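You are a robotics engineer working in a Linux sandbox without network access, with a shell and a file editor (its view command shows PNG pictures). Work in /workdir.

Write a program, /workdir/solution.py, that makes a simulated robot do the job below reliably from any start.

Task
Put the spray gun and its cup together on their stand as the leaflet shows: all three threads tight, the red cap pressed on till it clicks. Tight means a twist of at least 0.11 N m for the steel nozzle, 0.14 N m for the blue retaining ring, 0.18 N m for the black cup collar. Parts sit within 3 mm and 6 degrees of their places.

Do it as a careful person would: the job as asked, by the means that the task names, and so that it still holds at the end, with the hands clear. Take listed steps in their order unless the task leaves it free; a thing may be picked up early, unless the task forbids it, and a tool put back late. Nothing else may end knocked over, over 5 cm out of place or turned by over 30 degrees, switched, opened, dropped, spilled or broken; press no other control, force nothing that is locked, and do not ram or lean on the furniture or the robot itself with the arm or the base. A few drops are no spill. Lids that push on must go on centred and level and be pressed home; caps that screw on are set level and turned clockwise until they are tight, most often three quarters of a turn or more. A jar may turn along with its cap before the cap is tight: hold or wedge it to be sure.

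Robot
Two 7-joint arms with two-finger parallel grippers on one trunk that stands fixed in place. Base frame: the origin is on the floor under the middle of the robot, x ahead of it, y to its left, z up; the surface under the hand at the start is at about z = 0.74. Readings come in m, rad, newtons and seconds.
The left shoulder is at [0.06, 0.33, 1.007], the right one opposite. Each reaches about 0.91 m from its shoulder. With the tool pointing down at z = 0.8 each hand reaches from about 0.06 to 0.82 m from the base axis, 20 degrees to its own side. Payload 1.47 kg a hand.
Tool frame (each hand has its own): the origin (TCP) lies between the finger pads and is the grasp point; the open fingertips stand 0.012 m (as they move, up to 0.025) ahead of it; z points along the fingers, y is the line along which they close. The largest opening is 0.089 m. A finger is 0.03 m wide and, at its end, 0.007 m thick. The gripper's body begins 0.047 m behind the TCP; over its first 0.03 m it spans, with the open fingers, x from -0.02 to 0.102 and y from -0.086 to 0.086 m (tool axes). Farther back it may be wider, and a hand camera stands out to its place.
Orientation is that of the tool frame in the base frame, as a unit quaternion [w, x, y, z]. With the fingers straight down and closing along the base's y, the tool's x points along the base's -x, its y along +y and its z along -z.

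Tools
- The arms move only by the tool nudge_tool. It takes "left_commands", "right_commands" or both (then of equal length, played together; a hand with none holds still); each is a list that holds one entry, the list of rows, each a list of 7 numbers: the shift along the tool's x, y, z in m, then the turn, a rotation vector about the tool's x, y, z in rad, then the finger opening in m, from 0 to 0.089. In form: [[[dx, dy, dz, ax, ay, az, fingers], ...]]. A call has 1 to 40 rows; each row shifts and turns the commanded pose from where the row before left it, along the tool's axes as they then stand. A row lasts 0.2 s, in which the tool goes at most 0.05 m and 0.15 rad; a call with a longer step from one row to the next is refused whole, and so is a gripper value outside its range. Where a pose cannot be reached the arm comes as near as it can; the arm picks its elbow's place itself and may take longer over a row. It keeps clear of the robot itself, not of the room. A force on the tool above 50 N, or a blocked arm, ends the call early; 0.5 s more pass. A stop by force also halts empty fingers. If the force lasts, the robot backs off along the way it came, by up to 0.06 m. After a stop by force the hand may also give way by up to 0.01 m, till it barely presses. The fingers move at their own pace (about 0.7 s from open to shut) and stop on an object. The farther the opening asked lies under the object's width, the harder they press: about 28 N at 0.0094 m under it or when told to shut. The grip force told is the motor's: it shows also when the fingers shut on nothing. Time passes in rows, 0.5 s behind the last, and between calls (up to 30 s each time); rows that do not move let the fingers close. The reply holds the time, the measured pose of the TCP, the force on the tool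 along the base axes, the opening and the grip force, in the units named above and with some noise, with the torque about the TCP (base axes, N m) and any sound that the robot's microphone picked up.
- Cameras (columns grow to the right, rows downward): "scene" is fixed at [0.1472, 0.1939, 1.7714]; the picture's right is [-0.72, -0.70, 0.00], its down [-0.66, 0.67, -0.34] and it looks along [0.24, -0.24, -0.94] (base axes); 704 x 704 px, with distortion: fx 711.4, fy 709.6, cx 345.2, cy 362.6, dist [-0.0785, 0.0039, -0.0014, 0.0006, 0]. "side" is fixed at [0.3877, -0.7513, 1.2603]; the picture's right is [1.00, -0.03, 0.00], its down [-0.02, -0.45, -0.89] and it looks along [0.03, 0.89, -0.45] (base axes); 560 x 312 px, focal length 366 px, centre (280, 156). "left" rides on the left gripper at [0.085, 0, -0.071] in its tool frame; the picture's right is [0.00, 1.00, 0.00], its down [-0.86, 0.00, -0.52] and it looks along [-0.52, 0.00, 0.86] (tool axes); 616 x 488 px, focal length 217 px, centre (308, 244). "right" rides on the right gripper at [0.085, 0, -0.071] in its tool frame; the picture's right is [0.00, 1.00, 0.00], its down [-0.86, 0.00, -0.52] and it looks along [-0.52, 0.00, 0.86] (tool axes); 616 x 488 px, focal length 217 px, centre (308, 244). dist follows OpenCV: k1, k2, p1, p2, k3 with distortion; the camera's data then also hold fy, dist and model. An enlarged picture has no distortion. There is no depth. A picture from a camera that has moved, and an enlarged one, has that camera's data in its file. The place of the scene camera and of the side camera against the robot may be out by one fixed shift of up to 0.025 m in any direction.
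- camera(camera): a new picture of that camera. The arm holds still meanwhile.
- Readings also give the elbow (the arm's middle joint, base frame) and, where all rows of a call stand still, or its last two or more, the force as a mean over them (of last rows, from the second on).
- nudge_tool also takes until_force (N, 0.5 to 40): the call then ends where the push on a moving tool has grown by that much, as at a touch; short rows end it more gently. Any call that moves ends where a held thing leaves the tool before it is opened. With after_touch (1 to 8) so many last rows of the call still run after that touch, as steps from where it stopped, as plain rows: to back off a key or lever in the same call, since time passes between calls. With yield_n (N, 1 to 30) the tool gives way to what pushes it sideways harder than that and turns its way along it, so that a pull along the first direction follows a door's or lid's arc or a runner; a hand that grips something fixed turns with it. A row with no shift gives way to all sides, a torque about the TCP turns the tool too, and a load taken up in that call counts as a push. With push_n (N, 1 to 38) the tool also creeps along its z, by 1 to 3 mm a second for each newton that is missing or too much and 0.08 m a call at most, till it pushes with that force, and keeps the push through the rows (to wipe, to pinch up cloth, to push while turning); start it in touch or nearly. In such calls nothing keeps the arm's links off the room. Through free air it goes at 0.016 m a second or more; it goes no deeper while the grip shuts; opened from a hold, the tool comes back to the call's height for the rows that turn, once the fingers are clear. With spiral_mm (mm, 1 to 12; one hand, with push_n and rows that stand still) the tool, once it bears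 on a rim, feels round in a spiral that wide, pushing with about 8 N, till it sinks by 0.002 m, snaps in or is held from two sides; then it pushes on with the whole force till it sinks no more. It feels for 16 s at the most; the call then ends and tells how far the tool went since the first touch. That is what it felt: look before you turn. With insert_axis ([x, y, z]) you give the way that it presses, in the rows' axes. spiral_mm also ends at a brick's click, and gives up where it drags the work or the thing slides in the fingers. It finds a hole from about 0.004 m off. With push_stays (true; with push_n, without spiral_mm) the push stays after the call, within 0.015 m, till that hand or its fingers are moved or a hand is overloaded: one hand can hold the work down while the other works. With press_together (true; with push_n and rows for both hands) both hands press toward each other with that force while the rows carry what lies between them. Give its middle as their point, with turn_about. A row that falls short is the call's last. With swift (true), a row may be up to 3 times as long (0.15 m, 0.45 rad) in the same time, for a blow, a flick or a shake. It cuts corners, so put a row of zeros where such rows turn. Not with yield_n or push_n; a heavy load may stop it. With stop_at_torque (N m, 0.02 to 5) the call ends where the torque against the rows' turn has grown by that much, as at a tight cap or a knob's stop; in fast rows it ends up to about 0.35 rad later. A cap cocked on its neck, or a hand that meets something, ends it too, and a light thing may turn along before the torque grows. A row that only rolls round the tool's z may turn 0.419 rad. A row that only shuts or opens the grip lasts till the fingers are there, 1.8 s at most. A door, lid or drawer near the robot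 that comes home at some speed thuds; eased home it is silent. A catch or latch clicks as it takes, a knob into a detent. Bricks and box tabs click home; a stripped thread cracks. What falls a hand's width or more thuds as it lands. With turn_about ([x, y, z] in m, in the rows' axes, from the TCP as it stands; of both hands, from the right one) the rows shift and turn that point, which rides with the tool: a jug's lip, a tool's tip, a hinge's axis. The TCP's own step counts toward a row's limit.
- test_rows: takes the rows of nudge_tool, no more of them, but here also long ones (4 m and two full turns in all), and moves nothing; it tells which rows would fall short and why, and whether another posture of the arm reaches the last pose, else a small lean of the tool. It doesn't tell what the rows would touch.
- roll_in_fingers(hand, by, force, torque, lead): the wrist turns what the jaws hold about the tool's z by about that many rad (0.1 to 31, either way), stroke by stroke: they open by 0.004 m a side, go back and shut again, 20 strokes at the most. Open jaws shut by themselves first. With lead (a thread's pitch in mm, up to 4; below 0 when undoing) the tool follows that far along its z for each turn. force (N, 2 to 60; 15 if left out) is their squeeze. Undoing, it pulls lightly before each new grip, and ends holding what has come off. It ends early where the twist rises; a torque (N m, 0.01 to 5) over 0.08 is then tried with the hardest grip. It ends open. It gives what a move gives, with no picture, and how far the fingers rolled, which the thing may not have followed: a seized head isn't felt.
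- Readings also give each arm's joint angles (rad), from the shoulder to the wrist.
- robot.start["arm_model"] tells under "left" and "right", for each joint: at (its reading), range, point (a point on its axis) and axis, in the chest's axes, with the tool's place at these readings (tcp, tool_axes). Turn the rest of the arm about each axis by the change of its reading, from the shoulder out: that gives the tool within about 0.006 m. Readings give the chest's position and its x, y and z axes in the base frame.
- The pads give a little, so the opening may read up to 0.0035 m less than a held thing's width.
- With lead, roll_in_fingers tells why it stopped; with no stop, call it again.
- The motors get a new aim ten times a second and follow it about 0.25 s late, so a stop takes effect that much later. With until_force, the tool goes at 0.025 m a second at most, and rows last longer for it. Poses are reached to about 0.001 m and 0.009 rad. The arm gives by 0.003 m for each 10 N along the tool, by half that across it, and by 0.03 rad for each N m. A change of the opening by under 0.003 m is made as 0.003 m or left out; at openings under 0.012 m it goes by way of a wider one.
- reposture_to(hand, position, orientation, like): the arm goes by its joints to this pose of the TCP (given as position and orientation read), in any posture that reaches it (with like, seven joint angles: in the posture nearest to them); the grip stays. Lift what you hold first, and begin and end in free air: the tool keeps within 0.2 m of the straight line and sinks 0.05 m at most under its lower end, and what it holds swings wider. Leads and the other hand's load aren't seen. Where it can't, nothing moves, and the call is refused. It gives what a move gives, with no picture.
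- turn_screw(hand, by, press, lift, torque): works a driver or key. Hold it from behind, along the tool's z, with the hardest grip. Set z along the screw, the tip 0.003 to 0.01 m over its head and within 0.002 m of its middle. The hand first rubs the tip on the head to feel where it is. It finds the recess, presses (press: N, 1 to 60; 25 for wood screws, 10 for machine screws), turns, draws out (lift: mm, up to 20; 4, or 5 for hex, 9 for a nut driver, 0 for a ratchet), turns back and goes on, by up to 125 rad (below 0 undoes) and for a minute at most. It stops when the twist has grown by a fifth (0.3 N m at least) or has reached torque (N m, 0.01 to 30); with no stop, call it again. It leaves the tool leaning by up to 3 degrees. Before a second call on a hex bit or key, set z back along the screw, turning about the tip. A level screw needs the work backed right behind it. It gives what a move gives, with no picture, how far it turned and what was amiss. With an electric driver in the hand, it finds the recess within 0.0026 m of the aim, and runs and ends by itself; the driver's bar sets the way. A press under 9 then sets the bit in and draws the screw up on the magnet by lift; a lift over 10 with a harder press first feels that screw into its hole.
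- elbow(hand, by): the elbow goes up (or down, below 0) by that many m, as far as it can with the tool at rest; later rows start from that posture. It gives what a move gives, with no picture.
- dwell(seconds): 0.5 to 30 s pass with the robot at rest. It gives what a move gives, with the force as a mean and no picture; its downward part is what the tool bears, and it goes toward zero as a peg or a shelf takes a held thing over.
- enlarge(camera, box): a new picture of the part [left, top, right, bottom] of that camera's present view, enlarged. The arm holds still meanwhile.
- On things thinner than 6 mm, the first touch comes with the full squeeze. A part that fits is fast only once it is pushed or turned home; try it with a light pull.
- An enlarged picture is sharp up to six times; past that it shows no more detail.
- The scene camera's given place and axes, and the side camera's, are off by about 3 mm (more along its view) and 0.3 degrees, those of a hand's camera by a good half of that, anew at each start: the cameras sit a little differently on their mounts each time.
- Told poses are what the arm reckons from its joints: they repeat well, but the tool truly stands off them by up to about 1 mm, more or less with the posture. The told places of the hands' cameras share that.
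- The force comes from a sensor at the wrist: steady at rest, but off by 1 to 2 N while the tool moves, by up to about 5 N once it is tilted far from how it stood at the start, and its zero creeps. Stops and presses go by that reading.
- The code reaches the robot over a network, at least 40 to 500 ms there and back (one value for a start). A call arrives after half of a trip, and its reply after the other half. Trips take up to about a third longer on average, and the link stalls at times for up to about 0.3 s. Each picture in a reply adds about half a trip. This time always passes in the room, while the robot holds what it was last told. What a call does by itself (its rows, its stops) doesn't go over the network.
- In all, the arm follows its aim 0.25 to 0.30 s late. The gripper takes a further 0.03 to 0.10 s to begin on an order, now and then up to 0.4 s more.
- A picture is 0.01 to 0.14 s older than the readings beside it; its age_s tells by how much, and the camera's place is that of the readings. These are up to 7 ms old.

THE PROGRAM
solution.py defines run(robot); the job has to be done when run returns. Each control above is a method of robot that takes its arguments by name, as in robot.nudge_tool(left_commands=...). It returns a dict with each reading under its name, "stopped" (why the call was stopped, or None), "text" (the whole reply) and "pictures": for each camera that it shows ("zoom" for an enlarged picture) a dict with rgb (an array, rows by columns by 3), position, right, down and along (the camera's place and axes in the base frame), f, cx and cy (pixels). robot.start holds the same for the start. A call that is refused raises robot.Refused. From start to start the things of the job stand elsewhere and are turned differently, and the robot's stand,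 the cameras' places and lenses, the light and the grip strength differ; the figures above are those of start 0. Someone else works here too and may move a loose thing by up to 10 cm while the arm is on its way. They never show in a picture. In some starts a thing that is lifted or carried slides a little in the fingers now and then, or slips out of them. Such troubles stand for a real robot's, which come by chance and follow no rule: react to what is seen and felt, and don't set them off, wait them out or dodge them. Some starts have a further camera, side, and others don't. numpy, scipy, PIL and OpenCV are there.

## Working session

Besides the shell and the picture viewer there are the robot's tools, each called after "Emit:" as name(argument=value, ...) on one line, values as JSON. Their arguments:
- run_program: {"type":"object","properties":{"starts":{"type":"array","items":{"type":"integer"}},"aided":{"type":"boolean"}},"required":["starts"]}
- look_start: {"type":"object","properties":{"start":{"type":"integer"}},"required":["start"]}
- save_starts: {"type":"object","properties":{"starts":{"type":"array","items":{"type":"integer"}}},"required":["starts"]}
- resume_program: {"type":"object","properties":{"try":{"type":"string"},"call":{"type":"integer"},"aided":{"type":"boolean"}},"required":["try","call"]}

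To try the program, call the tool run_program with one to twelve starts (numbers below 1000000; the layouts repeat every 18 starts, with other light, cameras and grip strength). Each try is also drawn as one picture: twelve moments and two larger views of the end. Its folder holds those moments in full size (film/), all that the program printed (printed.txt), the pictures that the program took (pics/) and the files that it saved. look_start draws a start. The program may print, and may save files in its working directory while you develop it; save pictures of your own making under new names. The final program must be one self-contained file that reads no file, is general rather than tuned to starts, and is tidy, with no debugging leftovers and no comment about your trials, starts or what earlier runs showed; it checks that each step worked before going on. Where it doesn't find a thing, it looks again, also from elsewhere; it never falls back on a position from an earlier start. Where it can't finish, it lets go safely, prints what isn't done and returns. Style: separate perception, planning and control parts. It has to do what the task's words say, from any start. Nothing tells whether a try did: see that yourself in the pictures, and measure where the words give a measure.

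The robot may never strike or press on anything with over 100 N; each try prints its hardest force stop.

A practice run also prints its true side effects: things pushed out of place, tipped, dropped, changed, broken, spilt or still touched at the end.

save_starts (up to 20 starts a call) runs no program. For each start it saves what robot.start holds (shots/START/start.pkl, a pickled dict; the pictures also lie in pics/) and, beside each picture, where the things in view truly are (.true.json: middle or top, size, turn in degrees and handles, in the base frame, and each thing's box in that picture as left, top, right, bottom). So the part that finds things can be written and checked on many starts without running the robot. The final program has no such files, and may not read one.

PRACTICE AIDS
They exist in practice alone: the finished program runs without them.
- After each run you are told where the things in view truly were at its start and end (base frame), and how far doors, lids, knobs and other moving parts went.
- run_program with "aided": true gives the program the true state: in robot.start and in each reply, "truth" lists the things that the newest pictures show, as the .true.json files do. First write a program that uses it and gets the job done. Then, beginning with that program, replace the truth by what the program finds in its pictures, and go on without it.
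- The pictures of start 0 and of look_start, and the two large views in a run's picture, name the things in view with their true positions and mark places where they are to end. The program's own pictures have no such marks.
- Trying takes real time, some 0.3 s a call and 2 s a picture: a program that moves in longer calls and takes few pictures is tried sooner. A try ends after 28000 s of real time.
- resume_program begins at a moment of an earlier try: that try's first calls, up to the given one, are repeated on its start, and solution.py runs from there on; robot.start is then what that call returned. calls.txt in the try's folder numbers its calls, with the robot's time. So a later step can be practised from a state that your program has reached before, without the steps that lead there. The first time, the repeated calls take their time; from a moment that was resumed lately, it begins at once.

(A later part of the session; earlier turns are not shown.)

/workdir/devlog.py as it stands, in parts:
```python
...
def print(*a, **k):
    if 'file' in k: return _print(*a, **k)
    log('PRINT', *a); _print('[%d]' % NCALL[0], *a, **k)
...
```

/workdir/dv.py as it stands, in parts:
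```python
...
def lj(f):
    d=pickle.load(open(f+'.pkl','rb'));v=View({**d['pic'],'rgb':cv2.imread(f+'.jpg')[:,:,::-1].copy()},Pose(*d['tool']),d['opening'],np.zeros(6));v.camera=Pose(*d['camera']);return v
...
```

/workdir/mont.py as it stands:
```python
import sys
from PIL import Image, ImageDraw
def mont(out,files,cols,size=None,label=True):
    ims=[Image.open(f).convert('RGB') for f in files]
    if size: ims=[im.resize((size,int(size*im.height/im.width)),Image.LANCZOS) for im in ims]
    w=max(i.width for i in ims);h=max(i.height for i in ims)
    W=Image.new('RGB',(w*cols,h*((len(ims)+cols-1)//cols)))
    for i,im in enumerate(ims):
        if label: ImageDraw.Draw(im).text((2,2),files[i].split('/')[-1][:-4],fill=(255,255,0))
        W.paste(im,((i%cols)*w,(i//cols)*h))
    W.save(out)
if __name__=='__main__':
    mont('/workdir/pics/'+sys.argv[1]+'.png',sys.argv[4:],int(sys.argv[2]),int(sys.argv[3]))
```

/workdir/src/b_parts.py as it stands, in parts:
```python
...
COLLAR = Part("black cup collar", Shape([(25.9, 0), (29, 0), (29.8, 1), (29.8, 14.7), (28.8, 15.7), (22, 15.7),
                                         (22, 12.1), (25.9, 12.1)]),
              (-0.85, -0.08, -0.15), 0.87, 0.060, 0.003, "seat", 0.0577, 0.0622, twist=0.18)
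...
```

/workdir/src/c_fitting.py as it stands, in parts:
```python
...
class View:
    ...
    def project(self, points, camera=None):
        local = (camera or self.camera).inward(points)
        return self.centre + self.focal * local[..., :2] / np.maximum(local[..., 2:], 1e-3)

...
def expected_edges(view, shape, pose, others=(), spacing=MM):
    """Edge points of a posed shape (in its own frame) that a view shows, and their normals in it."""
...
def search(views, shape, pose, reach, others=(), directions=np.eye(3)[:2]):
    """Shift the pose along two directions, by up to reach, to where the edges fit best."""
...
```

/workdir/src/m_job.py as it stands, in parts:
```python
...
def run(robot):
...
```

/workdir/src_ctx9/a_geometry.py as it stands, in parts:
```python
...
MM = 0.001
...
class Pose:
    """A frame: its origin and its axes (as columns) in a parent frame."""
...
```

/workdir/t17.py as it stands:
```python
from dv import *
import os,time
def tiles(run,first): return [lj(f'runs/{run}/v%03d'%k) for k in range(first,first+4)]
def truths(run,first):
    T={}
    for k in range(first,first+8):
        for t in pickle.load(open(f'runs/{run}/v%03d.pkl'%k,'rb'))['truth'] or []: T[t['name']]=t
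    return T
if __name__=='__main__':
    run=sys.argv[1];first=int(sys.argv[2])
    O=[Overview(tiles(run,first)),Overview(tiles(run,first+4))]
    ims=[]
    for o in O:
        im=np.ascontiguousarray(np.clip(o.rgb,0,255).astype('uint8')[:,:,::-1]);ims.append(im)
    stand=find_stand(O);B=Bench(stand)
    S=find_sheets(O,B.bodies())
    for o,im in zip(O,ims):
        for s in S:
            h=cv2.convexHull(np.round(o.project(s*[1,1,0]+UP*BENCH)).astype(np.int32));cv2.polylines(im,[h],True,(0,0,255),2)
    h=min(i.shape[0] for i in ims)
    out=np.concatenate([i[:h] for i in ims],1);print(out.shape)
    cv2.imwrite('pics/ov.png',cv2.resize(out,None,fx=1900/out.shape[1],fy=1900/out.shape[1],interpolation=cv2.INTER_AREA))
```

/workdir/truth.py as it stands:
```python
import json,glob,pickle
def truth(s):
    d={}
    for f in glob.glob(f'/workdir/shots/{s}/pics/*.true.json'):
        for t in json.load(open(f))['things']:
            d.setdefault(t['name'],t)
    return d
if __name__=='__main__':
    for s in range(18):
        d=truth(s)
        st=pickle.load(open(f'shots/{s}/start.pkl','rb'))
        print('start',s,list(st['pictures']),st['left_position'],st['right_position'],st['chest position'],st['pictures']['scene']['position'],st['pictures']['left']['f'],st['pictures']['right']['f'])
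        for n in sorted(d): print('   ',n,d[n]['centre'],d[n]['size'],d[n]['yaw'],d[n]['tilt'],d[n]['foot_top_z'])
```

View /workdir/pics/g.png

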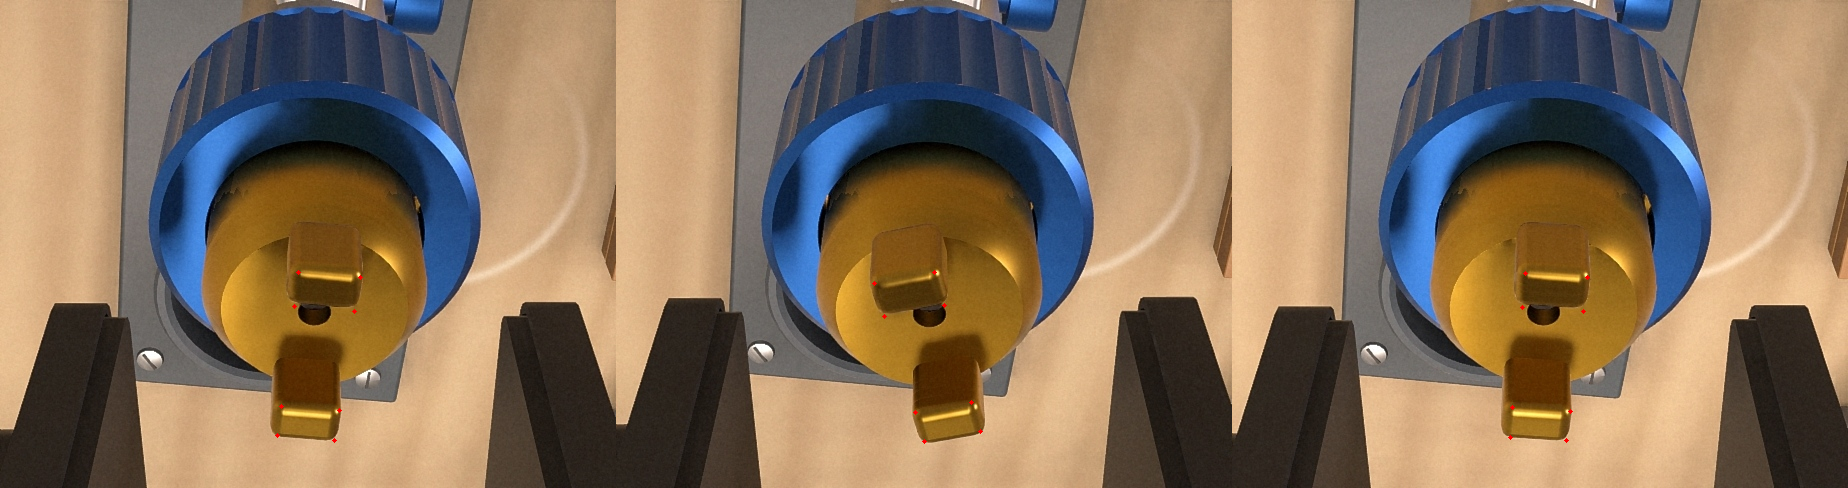

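```bash
cd /workdir; cat > zp.py <<'EOF'
import sys,glob,os,json,subprocess
d=glob.glob('/workdir/runs/'+sys.argv[1]+'*')[0]
pics=sorted(glob.glob(d+'/pics/*_zoom.png'),key=lambda f:int(os.path.basename(f).split('_')[0]))
calls=[int(l.split()[0]) for l in open(d+'/calls.txt') if 'enlarge' in l]
sel=[(c,p) for c,p in zip(calls,pics) if int(sys.argv[2])<=c<=int(sys.argv[3])]
for c,p in sel: print(c,os.path.basename(p),json.load(open(p[:-3]+'json'))['position'])
subprocess.run(['python3','mont.py','g','4','460']+[p for c,p in sel])
EOF
python3 zp.py 039_start207 296 336
```

```text
296 332_zoom.png [0.409, 0.1916, 0.8399]
299 335_zoom.png [0.5351, 0.1397, 0.9396]
307 343_zoom.png [0.5345, 0.1397, 0.9599]
313 349_zoom.png [0.7449, -0.1445, 1.0257]
315 352_zoom.png [0.7437, -0.1444, 0.8622]
322 359_zoom.png [0.744, -0.1441, 0.8337]
325 362_zoom.png [0.5036, 0.1148, 0.9563]
329 366_zoom.png [0.5041, 0.1149, 0.9129]
332 370_zoom.png [0.5026, 0.1129, 0.909]
335 373_zoom.png [0.5024, 0.1119, 0.9085]
```

View /workdir/pics/g.png

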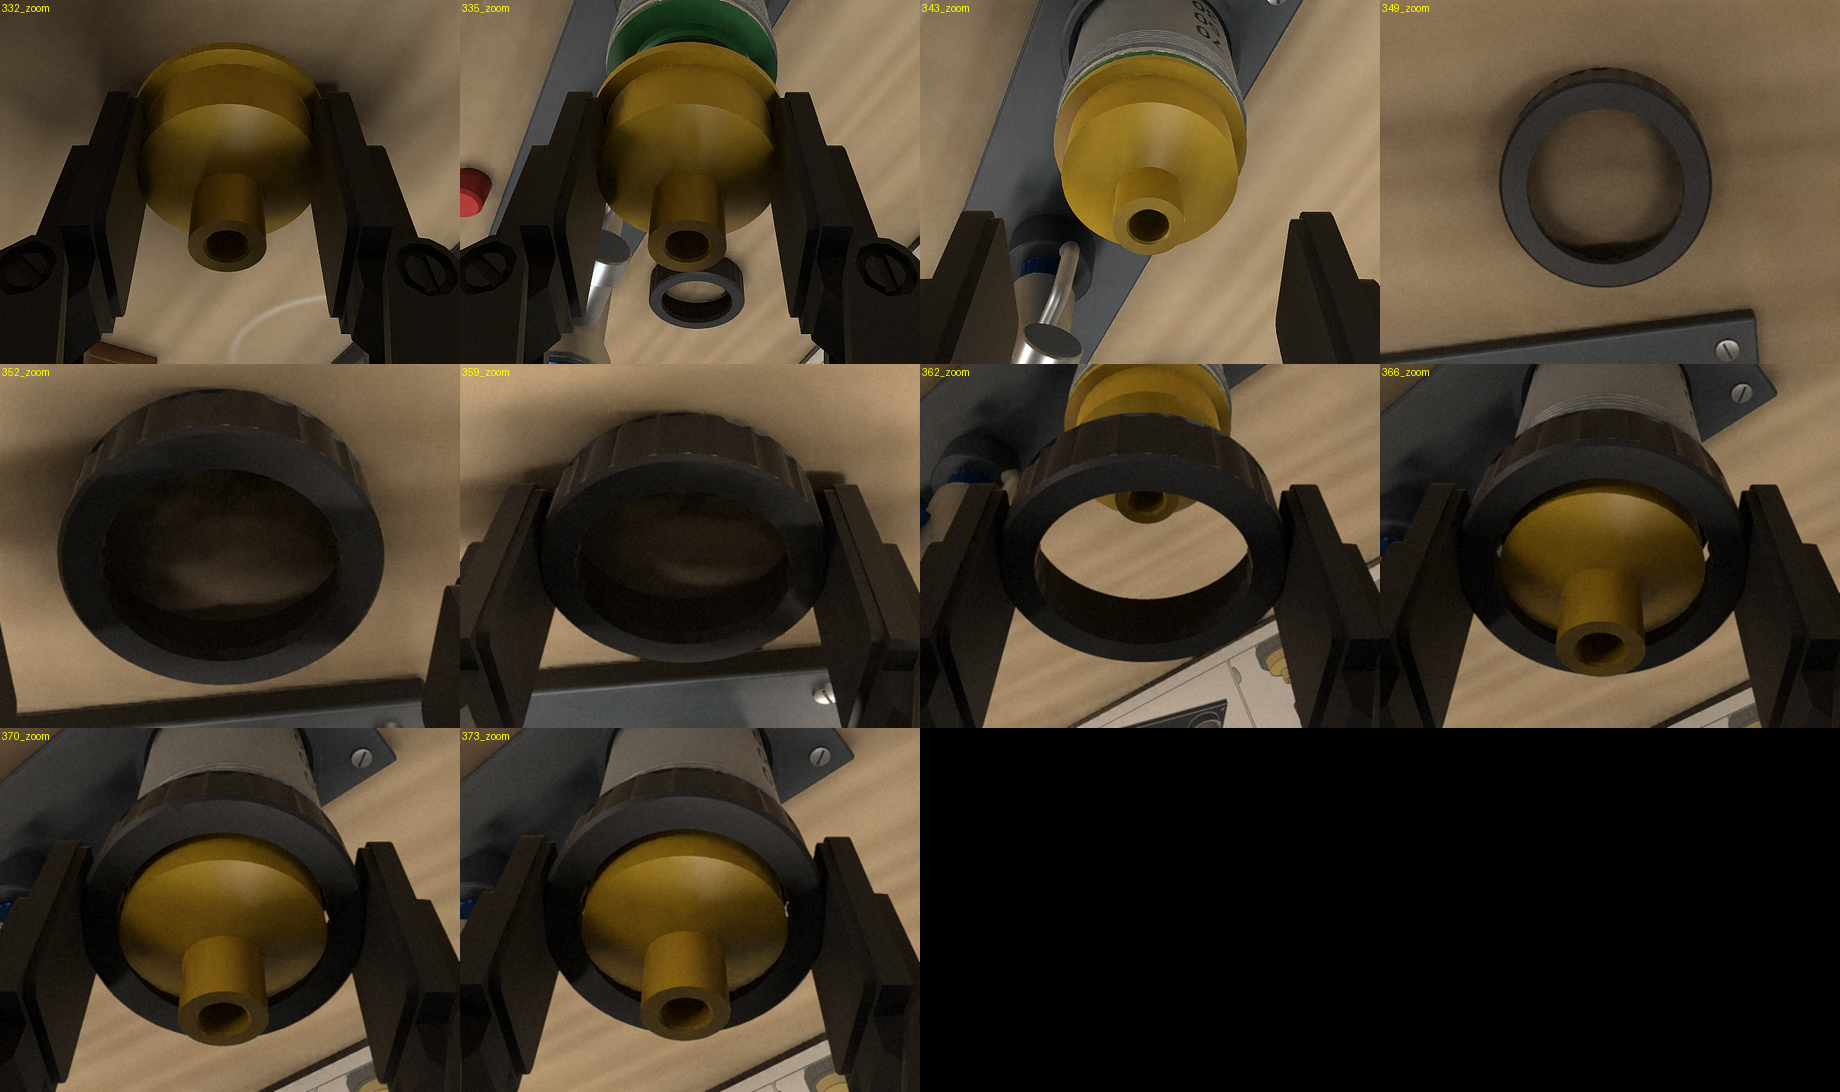

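```bash
cd /workdir; grep -h -B1 "since the first touch" runs/02[78]*/log.txt runs/03[0-7]*/log.txt | cut -c1-170; echo; grep -h "lowered" -B1 runs/033*/log.txt runs/037*/log.txt | grep -A1 "in hand black cup collar" | grep -v '^--' | cut -c1-140 | paste - - | cut -c1-220
```

```text
[115]   in hand black baffle ring v115 w 0.03 slide -0.2 match 0.67 true ([-0.8, 0.5, -0.1], 1)
[116]     nudge_tool right | the right tool went since the first touch: [0.0, -0.0006, -0.0136] stopped in row 3 (right hand): it sank and bears again, or is held from tw
--
[81]   in hand paint needle v081 w 0.0092 slide -0.2 match 0.63 true ([0.2, -0.0, 0.1], 0)
[82]     nudge_tool left | the left tool went since the first touch: [-0.0005, -0.0001, -0.0137] stopped in row 3 (left hand): it sank and bears again, or is held from tw
--
[185]   in hand brass air cap v185 w 0.0272 slide -0.8 match 0.75 true ([-0.7, -0.3, 0.7], 1)
[186]     nudge_tool right | the right tool went since the first touch: [-0.0012, -0.0018, -0.0029] | F [0.0, 0.7, 5.1]
--
[57]   in hand needle spring v057 w 0.0093 slide 0.0 match 0.75 true ([-0.8, -1.0, -0.0], 0)
[58]     nudge_tool left | the left tool went since the first touch: [-0.0005, 0.0011, -0.0097] stopped in row 3 (left hand): it sank and bears again, or is held from two
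--
[78]   in hand paint needle v078 w 0.0093 slide -0.2 match 0.66 true ([0.1, -0.5, -0.3], 0)
[79]     nudge_tool left | the left tool went since the first touch: [-0.0008, 0.0, -0.0121] stopped in row 3 (left hand): it sank and bears again, or is held from two si
--
[58]   in hand needle spring v058 w 0.0094 slide 0.2 match 0.68 true ([-1.6, -0.3, 0.9], 0)
[59]     nudge_tool right | the right tool went since the first touch: [-0.001, -0.0013, -0.0083] stopped in row 3 (right hand): it sank and bears again, or is held from 
--
[81]   in hand paint needle v081 w 0.0094 slide 0.0 match 0.69 true ([-0.1, -1.1, 0.5], 1)
[82]     nudge_tool right | the right tool went since the first touch: [-0.0008, -0.0006, -0.0126] stopped in row 3 (right hand): it sank and bears again, or is held from
--
[163]   in hand brass air cap v163 w 0.0266 slide 0.0 match 1.01 true ([-0.1, -0.1, -0.2], 0)
[164]     nudge_tool right | the right tool went since the first touch: [0.0006, 0.0002, -0.0041] stopped in row 3 (right hand): it sank and bears again, or is held from 
--
[296]   in hand black cup collar v296 w 0.0598 slide 0.2 match 0.60 true ([0.2, 0.4, -0.9], 0)
[297]     nudge_tool right | the right tool went since the first touch: [0.0005, -0.0002, -0.0003] | F [0.4, -2.4, 6.7]
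--
[301]   in hand black cup collar v301 w 0.0598 slide 0.0 match 0.59 true ([1.4, -0.4, 0.3], 0)
[302]     nudge_tool right | the right tool went since the first touch: [-0.0033, -0.0019, 0.0007] stopped in row 3 (right hand): it sank and bears again, or is held from
--
[58]   in hand needle spring v058 w 0.0094 slide 0.0 match 0.97 true ([0.2, 0.6, -0.3], 0)
[59]     nudge_tool right | the right tool went since the first touch: [-0.0005, 0.0, -0.0082] stopped in row 3 (right hand): it sank and bears again, or is held from two
--
[169]   in hand brass air cap v169 w 0.0269 slide 0.0 match 0.83 true ([0.4, -0.4, 0.2], 0)
[170]     nudge_tool right | the right tool went since the first touch: [-0.0006, -0.0001, -0.0103] stopped in row 3 (right hand): it sank and bears again, or is held fro
--
[223]   in hand grey outer cup v223 w 0.0519 slide 0.0 match 0.84 true ([0.1, 0.2, 0.1], 0)
[224]     nudge_tool left | the left tool went since the first touch: [-0.0005, 0.0007, 0.0004] stopped in row 3 (left hand): it sank and bears again, or is held from two
--
[352]   in hand black cup collar v352 w 0.0601 slide -1.0 match 0.56 true ([1.3, 0.4, 2.2], 3)
[353]     nudge_tool left | the left tool went since the first touch: [-0.0006, -0.0007, -0.0069] stopped in row 3 (left hand): it sank and bears again, or is held from t
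--
[172]   in hand brass air cap v172 w 0.0272 slide 0.0 match 0.79 true ([0.4, 0.7, 0.2], 1)
[173]     nudge_tool right | the right tool went since the first touch: [0.0, -0.0001, -0.0043] stopped in row 3 (right hand): it sank and bears again, or is held from tw
--
[396]   in hand black cup collar v396 w 0.0597 slide -0.2 match 0.85 true ([0.4, 0.1, 0.7], 180)
[397]     nudge_tool left | the left tool went since the first touch: [0.0024, 0.0011, -0.0002] | F [-3.4, 1.5, 7.7]
[399]   in hand black cup collar v399 w 0.0597 slide -0.2 match 0.79 true ([0.1, 0.2, 0.3], 179)
[400]     nudge_tool left | the left tool went since the first touch: [-0.0009, -0.001, -0.0003] | F [0.6, 1.5, 5.0]
[402]   in hand black cup collar v402 w 0.0597 slide -0.5 match 0.81 true ([0.6, -0.2, -0.1], 180)
[403]     nudge_tool left | the left tool went since the first touch: [-0.0021, -0.0007, -0.0001] | F [1.1, 1.4, 4.9]
--
[438]   in hand black cup collar v438 w 0.0588 slide -0.2 match 0.52 true ([1.7, 0.3, -2.9], 179)
[439]     nudge_tool left | the left tool went since the first touch: [-0.0054, 0.0016, -0.0004] | F [-0.8, -1.1, 6.7]
--
[145]   in hand paint needle v145 w 0.0092 slide -0.2 match 0.54 true ([0.5, -0.6, 0.2], 1)
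[146]     nudge_tool left | the left tool went since the first touch: [-0.0009, 0.001, -0.0141] stopped in row 3 (left hand): it sank and bears again, or is held from two
--
[190]   in hand white gasket v190 w 0.03 slide 0.5 match 0.47 true ([0.1, 0.4, -0.2], 0)
[191]     nudge_tool left | the left tool went since the first touch: [-0.0007, 0.0021, -0.0136] stopped in row 3 (left hand): it sank and bears again, or is held from tw
--
[221]   in hand paint needle v221 w 0.0092 slide 0.0 match 0.82 true ([0.4, -0.3, 0.1], 0)
[222]     nudge_tool left | the left tool went since the first touch: [-0.0005, 0.0, -0.0136] stopped in row 3 (left hand): it sank and bears again, or is held from two s
--
[284]   in hand white gasket v284 w 0.03 slide 0.2 match 0.49 true ([1.7, -0.6, 0.8], 2)
[285]     nudge_tool left | the left tool went since the first touch: [-0.0001, 0.0005, -0.0131] stopped in row 3 (left hand): it sank and bears again, or is held from tw
--
[312]   in hand black baffle ring v312 w 0.0295 slide 0.0 match 0.71 true ([2.1, -0.6, 0.5], 2)
[313]     nudge_tool left | the left tool went since the first touch: [0.0008, 0.0009, -0.0092] stopped in row 3 (left hand): it sank and bears again, or is held from two
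--
[138]   in hand paint needle v138 w 0.0092 slide 8.0 match 0.51 true ([-0.1, -1.1, -0.1], 0)
[139]     nudge_tool left | the left tool went since the first touch: [-0.0005, 0.0009, -0.0134] stopped in row 3 (left hand): it sank and bears again, or is held from tw
--
[186]   in hand white gasket v186 w 0.03 slide 0.0 match 0.63 true ([-0.8, -0.7, -0.2], 1)
[187]     nudge_tool left | the left tool went since the first touch: [-0.0005, 0.0025, -0.0136] stopped in row 3 (left hand): it sank and bears again, or is held from tw
--
[169]   in hand white gasket v169 w 0.0299 slide 0.0 match 0.66 true ([0.5, 0.1, -0.3], 1)
[170]     nudge_tool left | the left tool went since the first touch: [-0.0003, -0.0002, -0.0125] stopped in row 3 (left hand): it sank and bears again, or is held from t
--
[320]   in hand brass air cap v320 w 0.0268 slide -0.8 match 0.80 true ([-1.5, -0.3, -0.3], 0)
[321]     nudge_tool right | the right tool went since the first touch: [-0.0004, -0.0014, -0.0039] stopped in row 3 (right hand): it sank and bears again, or is held fro
--
[593]   in hand red spout cap v593 w 0.0221 slide 0.2 match 0.69 true ([0.1, -0.0, -0.9], 1)
[594]     nudge_tool right | the right tool went since the first touch: [-0.0001, 0.0024, -0.005] stopped in row 3 (right hand): it sank and bears again, or is held from 
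--
[260]   in hand grey outer cup v260 w 0.0516 slide 0.0 match 0.87 true ([-0.5, 0.1, -0.4], 0)
[261]     nudge_tool left | the left tool went since the first touch: [-0.0033, 0.0006, 0.0009] stopped in row 3 (left hand): it sank and bears again, or is held from two
--
[62]   in hand needle spring v062 w 0.0092 slide 0.0 match 0.84 true ([-1.1, -0.1, 0.1], 0)
[63]     nudge_tool right | the right tool went since the first touch: [-0.0003, -0.0005, -0.0087] stopped in row 3 (right hand): it sank and bears again, or is held from
--
[255]   in hand grey outer cup v255 w 0.0508 slide 0.5 match 0.88 true ([0.5, 0.0, -0.1], 0)
[256]     nudge_tool left | the left tool went since the first touch: [-0.0012, 0.0007, -0.0009] | F [0.8, -0.3, 6.4]
--
[343]   in hand black cup collar v343 w 0.0592 slide -1.5 match 0.34 true ([0.8, 0.9, 5.2], 7)
[344]     nudge_tool left | the left tool went since the first touch: [-0.0015, 0.0, -0.0005] | F [3.3, -0.1, 2.9]
--
[375]   in hand red spout cap v375 w 0.0216 slide 7.5 match 0.63 true ([1.1, 0.3, 11.6], 16)
[376]     nudge_tool right | the right tool went since the first touch: [-0.0001, 0.0004, -0.0065] stopped in row 3 (right hand): it sank and bears again, or is held from
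[378]   in hand red spout cap v378 w 0.0216 slide 7.5 match 0.65 true ([1.0, -0.1, 11.0], 15)
[379]     nudge_tool right | the right tool went since the first touch: [0.0017, 0.0006, -0.001] | F [-0.8, -0.9, 7.0]
[381]   in hand red spout cap v381 w 0.0216 slide 7.8 match 0.72 true ([1.2, 0.6, 11.4], 14)
[382]     nudge_tool right | the right tool went since the first touch: [0.0016, 0.001, -0.0007] | F [-0.9, -1.6, 6.2]
--
[177]   in hand brass air cap v177 w 0.0272 slide -0.2 match 0.93 true ([-0.2, -0.4, -0.3], 0)
[178]     nudge_tool right | the right tool went since the first touch: [-0.0002, -0.0005, -0.0052] stopped in row 3 (right hand): it sank and bears again, or is held fro
--
[321]   in hand black cup collar v321 w 0.0588 slide 0.0 match 0.69 true ([0.9, -0.7, -0.0], 0)
[322]     nudge_tool left | the left tool went since the first touch: [-0.0033, -0.0004, 0.0006] stopped in row 3 (left hand): it sank and bears again, or is held from tw
--
[61]   in hand needle spring v061 w 0.0093 slide 0.0 match 0.89 true ([-0.1, 0.8, -0.7], 0)
[62]     nudge_tool right | the right tool went since the first touch: [-0.0007, -0.0005, -0.0091] stopped in row 3 (right hand): it sank and bears again, or is held from
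--
[104]   in hand white gasket v104 w 0.0287 slide -1.5 match 0.50 true ([-1.0, -0.5, 0.5], 4)
[105]     nudge_tool left | the left tool went since the first touch: [-0.0002, 0.0002, -0.0115] stopped in row 3 (left hand): it sank and bears again, or is held from tw
--
[275]   in hand brass air cap v275 w 0.0267 slide 0.0 match 0.92 true ([-0.8, -0.0, 0.1], 1)
[276]     nudge_tool right | the right tool went since the first touch: [-0.0005, -0.0011, -0.0046] stopped in row 3 (right hand): it sank and bears again, or is held fro
--
[63]   in hand needle spring v063 w 0.0092 slide 0.2 match 0.96 true ([-0.6, 0.6, -0.5], 0)
[64]     nudge_tool left | the left tool went since the first touch: [-0.0006, -0.0001, -0.0085] stopped in row 3 (left hand): it sank and bears again, or is held from tw
--
[61]   in hand needle spring v061 w 0.0092 slide 0.0 match 0.81 true ([-0.3, 0.7, 0.1], 0)
[62]     nudge_tool right | the right tool went since the first touch: [-0.0008, -0.0006, -0.0081] stopped in row 3 (right hand): it sank and bears again, or is held from
--
[80]   in hand paint needle v080 w 0.0092 slide -0.2 match 0.75 true ([-0.1, 0.6, -0.0], 0)
[81]     nudge_tool right | the right tool went since the first touch: [-0.0009, -0.0008, 0.0001] stopped in row 3 (right hand): it sank and bears again, or is held from 
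--
[126]   in hand black baffle ring v126 w 0.03 slide -0.2 match 0.64 true ([-0.1, -0.0, 0.3], 1)
[127]     nudge_tool right | the right tool went since the first touch: [-0.0009, -0.0001, -0.0137] stopped in row 3 (right hand): it sank and bears again, or is held fro
--
[199]   in hand brass air cap v199 w 0.0272 slide 0.0 match 0.90 true ([0.3, -0.4, -0.4], 0)
[200]     nudge_tool right | the right tool went since the first touch: [-0.0007, -0.0003, -0.0044] stopped in row 3 (right hand): it sank and bears again, or is held fro
--
[347]   in hand black cup collar v347 w 0.0601 slide -0.5 match 0.47 true ([0.2, -0.9, 1.3], 0)
[348]     nudge_tool right | the right tool went since the first touch: [-0.0022, -0.0038, 0.0005] stopped in row 3 (right hand): it sank and bears again, or is held from
--
[63]   in hand needle spring v063 w 0.0093 slide 0.0 match 0.82 true ([-0.4, -0.5, 0.1], 0)
[64]     nudge_tool left | the left tool went since the first touch: [-0.0001, 0.0, -0.0084] stopped in row 3 (left hand): it sank and bears again, or is held from two si
--
[91]   in hand paint needle v091 w 0.0093 slide 0.0 match 0.41 true ([-0.4, 0.1, 0.0], 1)
[92]     nudge_tool right | the right tool went since the first touch: [-0.0006, -0.0001, -0.0137] stopped in row 3 (right hand): it sank and bears again, or is held from
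--
[115]   in hand white gasket v115 w 0.0301 slide -0.2 match 0.77 true ([0.2, -0.2, 0.1], 1)
[116]     nudge_tool right | the right tool went since the first touch: [-0.0008, -0.0009, -0.0001] | F [6.3, 4.4, 4.1]
--
[139]   in hand black baffle ring v139 w 0.0294 slide -0.2 match 0.85 true ([0.2, 0.5, -0.1], 0)
[140]     nudge_tool right | the right tool went since the first touch: [-0.0006, 0.0, -0.0137] stopped in row 3 (right hand): it sank and bears again, or is held from tw
--
[202]   in hand brass air cap v202 w 0.0269 slide -0.8 match 0.82 true ([-0.8, 0.0, -0.3], 0)
[203]     nudge_tool right | the right tool went since the first touch: [-0.0003, -0.0002, -0.0103] stopped in row 3 (right hand): it sank and bears again, or is held fro
--
[243]   in hand blue retaining ring v243 w 0.0429 slide 0.0 match 0.76 true ([0.6, 0.1, -0.7], 0)
[244]     nudge_tool right | the right tool went since the first touch: [-0.0011, -0.0013, -0.0163] stopped in row 3 (right hand): it sank and bears again, or is held fro
--
[390]   in hand black cup collar v390 w 0.0592 slide 0.0 match 0.66 true ([-0.0, -0.4, -0.0], 0)
[391]     nudge_tool left | the left tool went since the first touch: [0.0015, 0.0, -0.0077] stopped in row 3 (left hand): it sank and bears again, or is held from two si
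--
[180]   in hand brass air cap v180 w 0.0273 slide 0.0 match 0.87 true ([0.2, -0.2, 0.3], 1)
[181]     nudge_tool right | the right tool went since the first touch: [-0.0003, -0.0006, -0.001] stopped in row 3 (right hand): it sank and bears again, or is held from
--
[213]   in hand blue retaining ring v213 w 0.0425 slide 0.0 match 0.82 true ([-0.0, -0.6, -0.1], 0)
[214]     nudge_tool right | the right tool went since the first touch: [-0.0002, -0.0006, -0.0005] stopped in row 3 (right hand): it sank and bears again, or is held fro
--
[63]   in hand needle spring v063 w 0.0091 slide -0.5 match 0.80 true ([0.4, -0.2, 0.3], 0)
[64]     nudge_tool left | the left tool went since the first touch: [-0.0003, 0.0004, -0.0079] stopped in row 3 (left hand): it sank and bears again, or is held from two
--
[331]   in hand black cup collar v331 w 0.0593 slide -1.8 match 0.48 true ([1.5, 0.6, 2.8], 4)
[332]     nudge_tool left | the left tool went since the first touch: [-0.0019, 0.0002, -0.0067] stopped in row 3 (left hand): it sank and bears again, or is held from tw
--
[197]   in hand brass air cap v197 w 0.0268 slide 0.0 match 0.73 true ([0.3, -0.5, 0.5], 0)
[198]     nudge_tool right | the right tool went since the first touch: [-0.0015, 0.0002, -0.0007] | F [0.4, -2.8, 5.0]
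--
[64]   in hand needle spring v064 w 0.0092 slide 0.0 match 0.98 true ([-0.5, 0.5, -0.2], 0)
[65]     nudge_tool right | the right tool went since the first touch: [-0.0007, -0.0004, -0.0089] stopped in row 3 (right hand): it sank and bears again, or is held from
--
[173]   in hand brass air cap v173 w 0.0267 slide 0.2 match 0.94 true ([-0.0, 0.5, 0.5], 0)
[174]     nudge_tool right | the right tool went since the first touch: [-0.0013, -0.0006, -0.0003] stopped in row 3 (right hand): it sank and bears again, or is held fro
--
[336]   in hand black cup collar v336 w 0.0588 slide -0.5 match 0.56 true ([1.4, 0.4, -0.0], 1)
[337]     nudge_tool left | the left tool went since the first touch: [0.0007, 0.0002, -0.0073] stopped in row 3 (left hand): it sank and bears again, or is held from two
--
[61]   in hand needle spring v061 w 0.0092 slide 0.0 match 0.78 true ([-0.6, 0.4, 0.6], 0)
[62]     nudge_tool right | the right tool went since the first touch: [-0.0007, -0.0009, -0.0087] stopped in row 3 (right hand): it sank and bears again, or is held from
--
[104]   in hand white gasket v104 w 0.03 slide -0.8 match 0.51 true ([-0.1, 0.6, 1.2], 3)
[105]     nudge_tool right | the right tool went since the first touch: [-0.0007, -0.0002, -0.0121] stopped in row 3 (right hand): it sank and bears again, or is held fro
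--
[128]   in hand black baffle ring v128 w 0.03 slide 0.0 match 0.82 true ([0.9, 0.3, -0.4], 0)
[129]     nudge_tool right | the right tool went since the first touch: [0.0, -0.0002, -0.0141] stopped in row 3 (right hand): it sank and bears again, or is held from tw
--
[185]   in hand brass air cap v185 w 0.0268 slide 0.5 match 0.82 true ([0.4, 0.1, 0.2], 0)
[186]     nudge_tool right | the right tool went since the first touch: [-0.0004, -0.0008, -0.0107] stopped in row 3 (right hand): it sank and bears again, or is held fro
--
[81]   in hand paint needle v081 w 0.0092 slide 0.0 match 0.41 true ([-0.0, -0.1, -0.1], 0)
[82]     nudge_tool left | the left tool went since the first touch: [-0.0012, -0.0001, 0.0001] stopped in row 3 (left hand): it sank and bears again, or is held from two
--
[344]   in hand black cup collar v344 w 0.06 slide 0.8 match 0.37 true ([0.7, -0.4, 0.2], 1)
[345]     nudge_tool left | the left tool went since the first touch: [-0.0006, -0.0005, -0.0006] | F [-0.2, 3.1, 4.7]
--
[405]   in hand red spout cap v405 w 0.0221 slide -1.0 match 0.64 true ([-1.1, 0.7, 1.5], 6)
[406]     nudge_tool left | the left tool went since the first touch: [-0.0011, 0.0009, 0.0002] | F [0.4, -0.4, 5.4]
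--
[66]   in hand needle spring v066 w 0.0093 slide 0.0 match 0.79 true ([-2.3, 0.1, 0.5], 0)
[67]     nudge_tool left | the left tool went since the first touch: [-0.0004, 0.0003, -0.0083] stopped in row 3 (left hand): it sank and bears again, or is held from two
--
[183]   in hand brass air cap v183 w 0.0269 slide 0.5 match 0.91 true ([-0.2, 0.1, 0.2], 0)
[184]     nudge_tool right | the right tool went since the first touch: [0.0001, -0.0004, -0.0104] stopped in row 3 (right hand): it sank and bears again, or is held from
--
[214]   in hand blue retaining ring v214 w 0.0422 slide -0.2 match 0.50 true ([1.2, 0.6, 1.6], 4)
[215]     nudge_tool right | the right tool went since the first touch: [-0.0038, 0.0019, -0.0085] stopped in row 3 (right hand): it sank and bears again, or is held from
[217]   in hand blue retaining ring v217 w 0.0419 slide -1.2 match 0.44 true ([0.1, 0.2, 1.8], 5)
[218]     nudge_tool right | the right tool went since the first touch: [0.003, -0.0016, -0.0191] stopped in row 3 (right hand): it sank and bears again, or is held from 
--
[173]   in hand brass air cap v173 w 0.027 slide -0.2 match 0.90 true ([0.8, 1.0, 0.2], 1)
[174]     nudge_tool right | the right tool went since the first touch: [0.0012, 0.0002, -0.0018] stopped in row 3 (right hand): it sank and bears again, or is held from 
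--
[165]   in hand brass air cap v165 w 0.0271 slide 0.5 match 0.71 true ([0.8, -0.9, -0.3], 0)
[166]     nudge_tool right | the right tool went since the first touch: [-0.0004, -0.0011, -0.004] stopped in row 3 (right hand): it sank and bears again, or is held from
--
[223]   in hand grey outer cup v223 w 0.0515 slide 0.8 match 0.89 true ([0.5, -0.8, 0.2], 0)
[224]     nudge_tool right | the right tool went since the first touch: [-0.0005, -0.0003, -0.0112] stopped in row 3 (right hand): it sank and bears again, or is held fro
--
[393]   in hand red spout cap v393 w 0.0221 slide 0.0 match 0.80 true ([0.4, -0.3, -0.3], 0)
[394]     nudge_tool right | the right tool went since the first touch: [-0.0007, -0.0002, -0.0055] stopped in row 3 (right hand): it sank and bears again, or is held fro
--
[85]   in hand paint needle v085 w 0.0091 slide 0.0 match 0.61 true ([-0.1, -0.5, -0.1], 0)
[86]     nudge_tool left | the left tool went since the first touch: [-0.0011, 0.0003, 0.0001] stopped in row 3 (left hand): it sank and bears again, or is held from two 
--
[109]   in hand white gasket v109 w 0.03 slide 0.0 match 0.73 true ([0.6, -0.4, -0.2], 0)
[110]     nudge_tool left | the left tool went since the first touch: [-0.0006, 0.0008, -0.0139] stopped in row 3 (left hand): it sank and bears again, or is held from tw

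[348]   in hand black cup collar v348 w 0.0591 slide -0.2 match 0.35 true ([-0.1, -0.2, -1.2], 0)	[348]   lowered [0.1, 0.3, 61.8] F [ 0.4  0.  -0.1]
[346]   in hand black cup collar v346 w 0.0587 slide -1.0 match 0.29 true ([1.0, 0.3, -0.9], 0)	[346]   lowered [-0.3, -0.9, 62.1] F [0.5 0.6 0.5]
[317]   in hand black cup collar v317 w 0.0592 slide 0.0 match 0.46 true ([-0.4, 0.3, -0.0], 0)	[317]   lowered [0.0, -0.4, 62.0] F [ 0.  -0.1  0.1]
[324]   in hand black cup collar v324 w 0.0588 slide -0.5 match 0.46 true ([0.9, -0.1, 0.4], 1)	[324]   lowered [-2.0, -1.2, 62.4] F [ 0.1 -0.2  0.8]
[485]   in hand black cup collar v485 w 0.06 slide 0.5 match 0.72 true ([0.2, -0.2, -0.5], 0)	[490]   lowered [0.2, -0.0, 61.9] F [0.2 0.3 3.3]
[329]   in hand black cup collar v329 w 0.0596 slide -0.5 match 0.69 true ([-0.0, 0.3, 0.1], 0)	[332]   lowered [-0.1, 0.4, 62.1] F [-0.7 -0.1  3.8]
[393]   in hand black cup collar v393 w 0.0589 slide 0.0 match 0.46 true ([-0.4, 0.1, 0.1], 1)	[393]   lowered [1.4, 0.3, 62.1] F [-0.6 -0.5  0.5]
[330]   in hand black cup collar v330 w 0.0601 slide -0.2 match 0.90 true ([0.6, 0.7, 0.3], 0)	[333]   lowered [-0.0, 0.3, 62.2] F [-0.9 -0.6  3. ]
[334]   in hand black cup collar v334 w 0.0593 slide -1.5 match 0.36 true ([1.5, 0.7, -0.6], 0)	[334]   lowered [0.0, -1.4, 62.9] F [-0.2  0.   0.7]
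[354]   in hand black cup collar v354 w 0.0595 slide -0.5 match 0.25 true ([1.4, -0.4, -0.1], 0)	[354]   lowered [0.3, -0.2, 61.9] F [ 0.7 -0.1  0.2]
[322]   in hand black cup collar v322 w 0.0592 slide 0.0 match 0.25 true ([0.9, 0.3, -0.3], 0)	[322]   lowered [0.4, -0.4, 61.7] F [-0.2 -0.1  0.6]
[339]   in hand black cup collar v339 w 0.0588 slide -0.5 match 0.39 true ([0.7, 0.3, 0.5], 1)	[339]   lowered [1.5, -0.8, 62.5] F [-0.4  0.   0.1]
[348]   in hand black cup collar v348 w 0.0596 slide 0.2 match 0.35 true ([1.0, 0.6, -0.0], 0)	[348]   lowered [0.7, -0.4, 62.0] F [ 0.6 -0.1 -0.1]
[347]   in hand black cup collar v347 w 0.06 slide -1.0 match 0.44 true ([1.3, -0.6, -0.9], 1)	[347]   lowered [1.6, -1.3, 62.1] F [-0.5  1.3  0.5]
[362]   in hand black cup collar v362 w 0.0592 slide 0.0 match 0.35 true ([-0.0, -0.1, -0.3], 0)	[362]   lowered [1.5, -0.6, 61.7] F [ 0.  -0.4  0.8]
[360]   in hand black cup collar v360 w 0.0589 slide 0.0 match 0.48 true ([0.1, 0.2, -0.0], 0)	[360]   lowered [0.4, -0.5, 62.0] F [-0.5 -0.4  0.8]
[330]   in hand black cup collar v330 w 0.0589 slide 0.5 match 0.82 true ([1.5, 0.1, 0.2], 0)	[335]   lowered [-0.1, -0.6, 61.9] F [-0.1 -0.5  2.7]
[326]   in hand black cup collar v326 w 0.0587 slide -0.5 match 0.40 true ([0.5, -0.1, -0.3], 0)	[326]   lowered [0.0, -0.1, 61.7] F [ 0.   0.1 -0.3]
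```

```bash
cd /workdir; python3 - <<'EOF'
import re,glob,ast,numpy as np,collections
D=collections.defaultdict(list)
for f in sorted(glob.glob('runs/033*/log.txt')+glob.glob('runs/037*/log.txt')+glob.glob('runs/027*/log.txt')):
    last=None
    for l in open(f):
        m=re.search(r'measure (.*) v\d+ \((\[.*?\]), .shift., .*\], ([\d.]+)\) true \((\[.*?\])',l)
        if m: last=(m.group(1),ast.literal_eval(m.group(4)),float(m.group(3)))
        m=re.search(r'in hand (.*) v\d+ w .* true \((\[.*?\]), (\d+)',l)
        if m and last and last[0]==m.group(1):
            D[m.group(1)].append(ast.literal_eval(m.group(2))[:2]+[last[2]]); last=None
for k,v in D.items():
    v=np.array(v);print('%-22s n %d x mean %.2f sd %.2f max %.1f | y mean %.2f sd %.2f | sup %.2f'%(k,len(v),v[:,0].mean(),v[:,0].std(),abs(v[:,0]).max(),v[:,1].mean(),v[:,1].std(),v[:,2].mean()))
EOF
for d in runs/039*; do echo -n "${d: -3}: "; awk '{t=$2; if (p && t-p>12 && t-p<19 && $4=="nudge_tool" && q=="enlarge") printf "%s(%.0f) ",$1,t-p; p=t; q=$4}' $d/calls.txt | cut -c1-150; echo; done
```

```text
needle spring          n 32 x mean -0.42 sd 0.58 max 1.7 | y mean 0.12 sd 0.44 | sup 0.81
paint needle           n 30 x mean -0.11 sd 0.71 max 2.0 | y mean 0.05 sd 0.48 | sup 0.75
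white gasket           n 29 x mean -0.21 sd 0.57 max 1.4 | y mean 0.02 sd 0.47 | sup 0.92
black baffle ring      n 29 x mean -0.06 sd 0.65 max 1.4 | y mean 0.06 sd 0.44 | sup 0.78
steel nozzle           n 28 x mean -0.06 sd 0.54 max 1.0 | y mean -0.12 sd 0.46 | sup 0.80
brass air cap          n 28 x mean -0.04 sd 0.48 max 1.0 | y mean -0.09 sd 0.45 | sup 0.76
blue retaining ring    n 27 x mean 0.14 sd 0.61 max 1.4 | y mean -0.10 sd 0.38 | sup 0.69
grey outer cup         n 27 x mean 0.07 sd 0.63 max 1.8 | y mean 0.03 sd 0.59 | sup 0.58
white cup liner        n 27 x mean 0.03 sd 0.44 max 1.1 | y mean -0.06 sd 0.48 | sup 0.55
green strainer         n 28 x mean 0.02 sd 0.57 max 1.3 | y mean -0.06 sd 0.53 | sup 0.84
yellow cup lid         n 27 x mean -0.03 sd 0.70 max 1.8 | y mean -0.01 sd 0.45 | sup 0.87
black cup collar       n 28 x mean 0.76 sd 0.70 max 2.2 | y mean -0.00 sd 0.41 | sup 0.56
red spout cap          n 26 x mean 0.19 sd 0.66 max 2.1 | y mean 0.07 sd 0.43 | sup 0.89
200: 
201: 
202: 
203: 
204: 452(18) 

205: 
206: 393(18) 

207: 330(17) 333(17) 336(17) 

208: 341(18) 

209: 375(18) 

210: 
211: 360(18) 427(18) 
```

```bash
cd /workdir; cat > t38.py <<'EOF'
from t18 import *
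import os
def cases_of(name):
    out=[]
    for d in sorted(glob.glob('runs/03[37]_*')+glob.glob('runs/027_*')):
        m=re.findall(r'measure %s (v\d+) \((\[.*?\])'%name,open(d+'/log.txt').read())
        if len(m)<2: continue
        (a,_),(b,p)=m[-2:]
        if int(b[1:])-int(a[1:])>3: continue
        T={t['name']:t for t in pickle.load(open(d+'/'+b+'.pkl','rb'))['truth']};t=T[name]
        out.append((d,lj(d+'/'+a),lj(d+'/'+b),np.array(ast.literal_eval(p))/1000,np.r_[t['centre'][:2],t['foot_top_z'][0]]))
    return out
if __name__=='__main__':
    C=cases_of('black cup collar');ims=[]
    for d,g,v,p,t in C[-3:]:
        im=np.clip((v.rgb[:,:,::-1]/255.)**0.5*300,0,255).astype('uint8');im=cv2.resize(im,None,fx=1.5,fy=1.5)
        pts,_=expected_edges(v,COLLAR.shape,Pose(p),spacing=2*MM)
        for q in v.project(pts+p)*1.5: cv2.circle(im,tuple(np.round(q-.5).astype(int).tolist()),1,(0,0,255),-1)
        ims.append(im[:,80:-80])
    cv2.imwrite('pics/g.png',np.hstack(ims))
EOF
python3 t38.py
```

```text
(no output)
```

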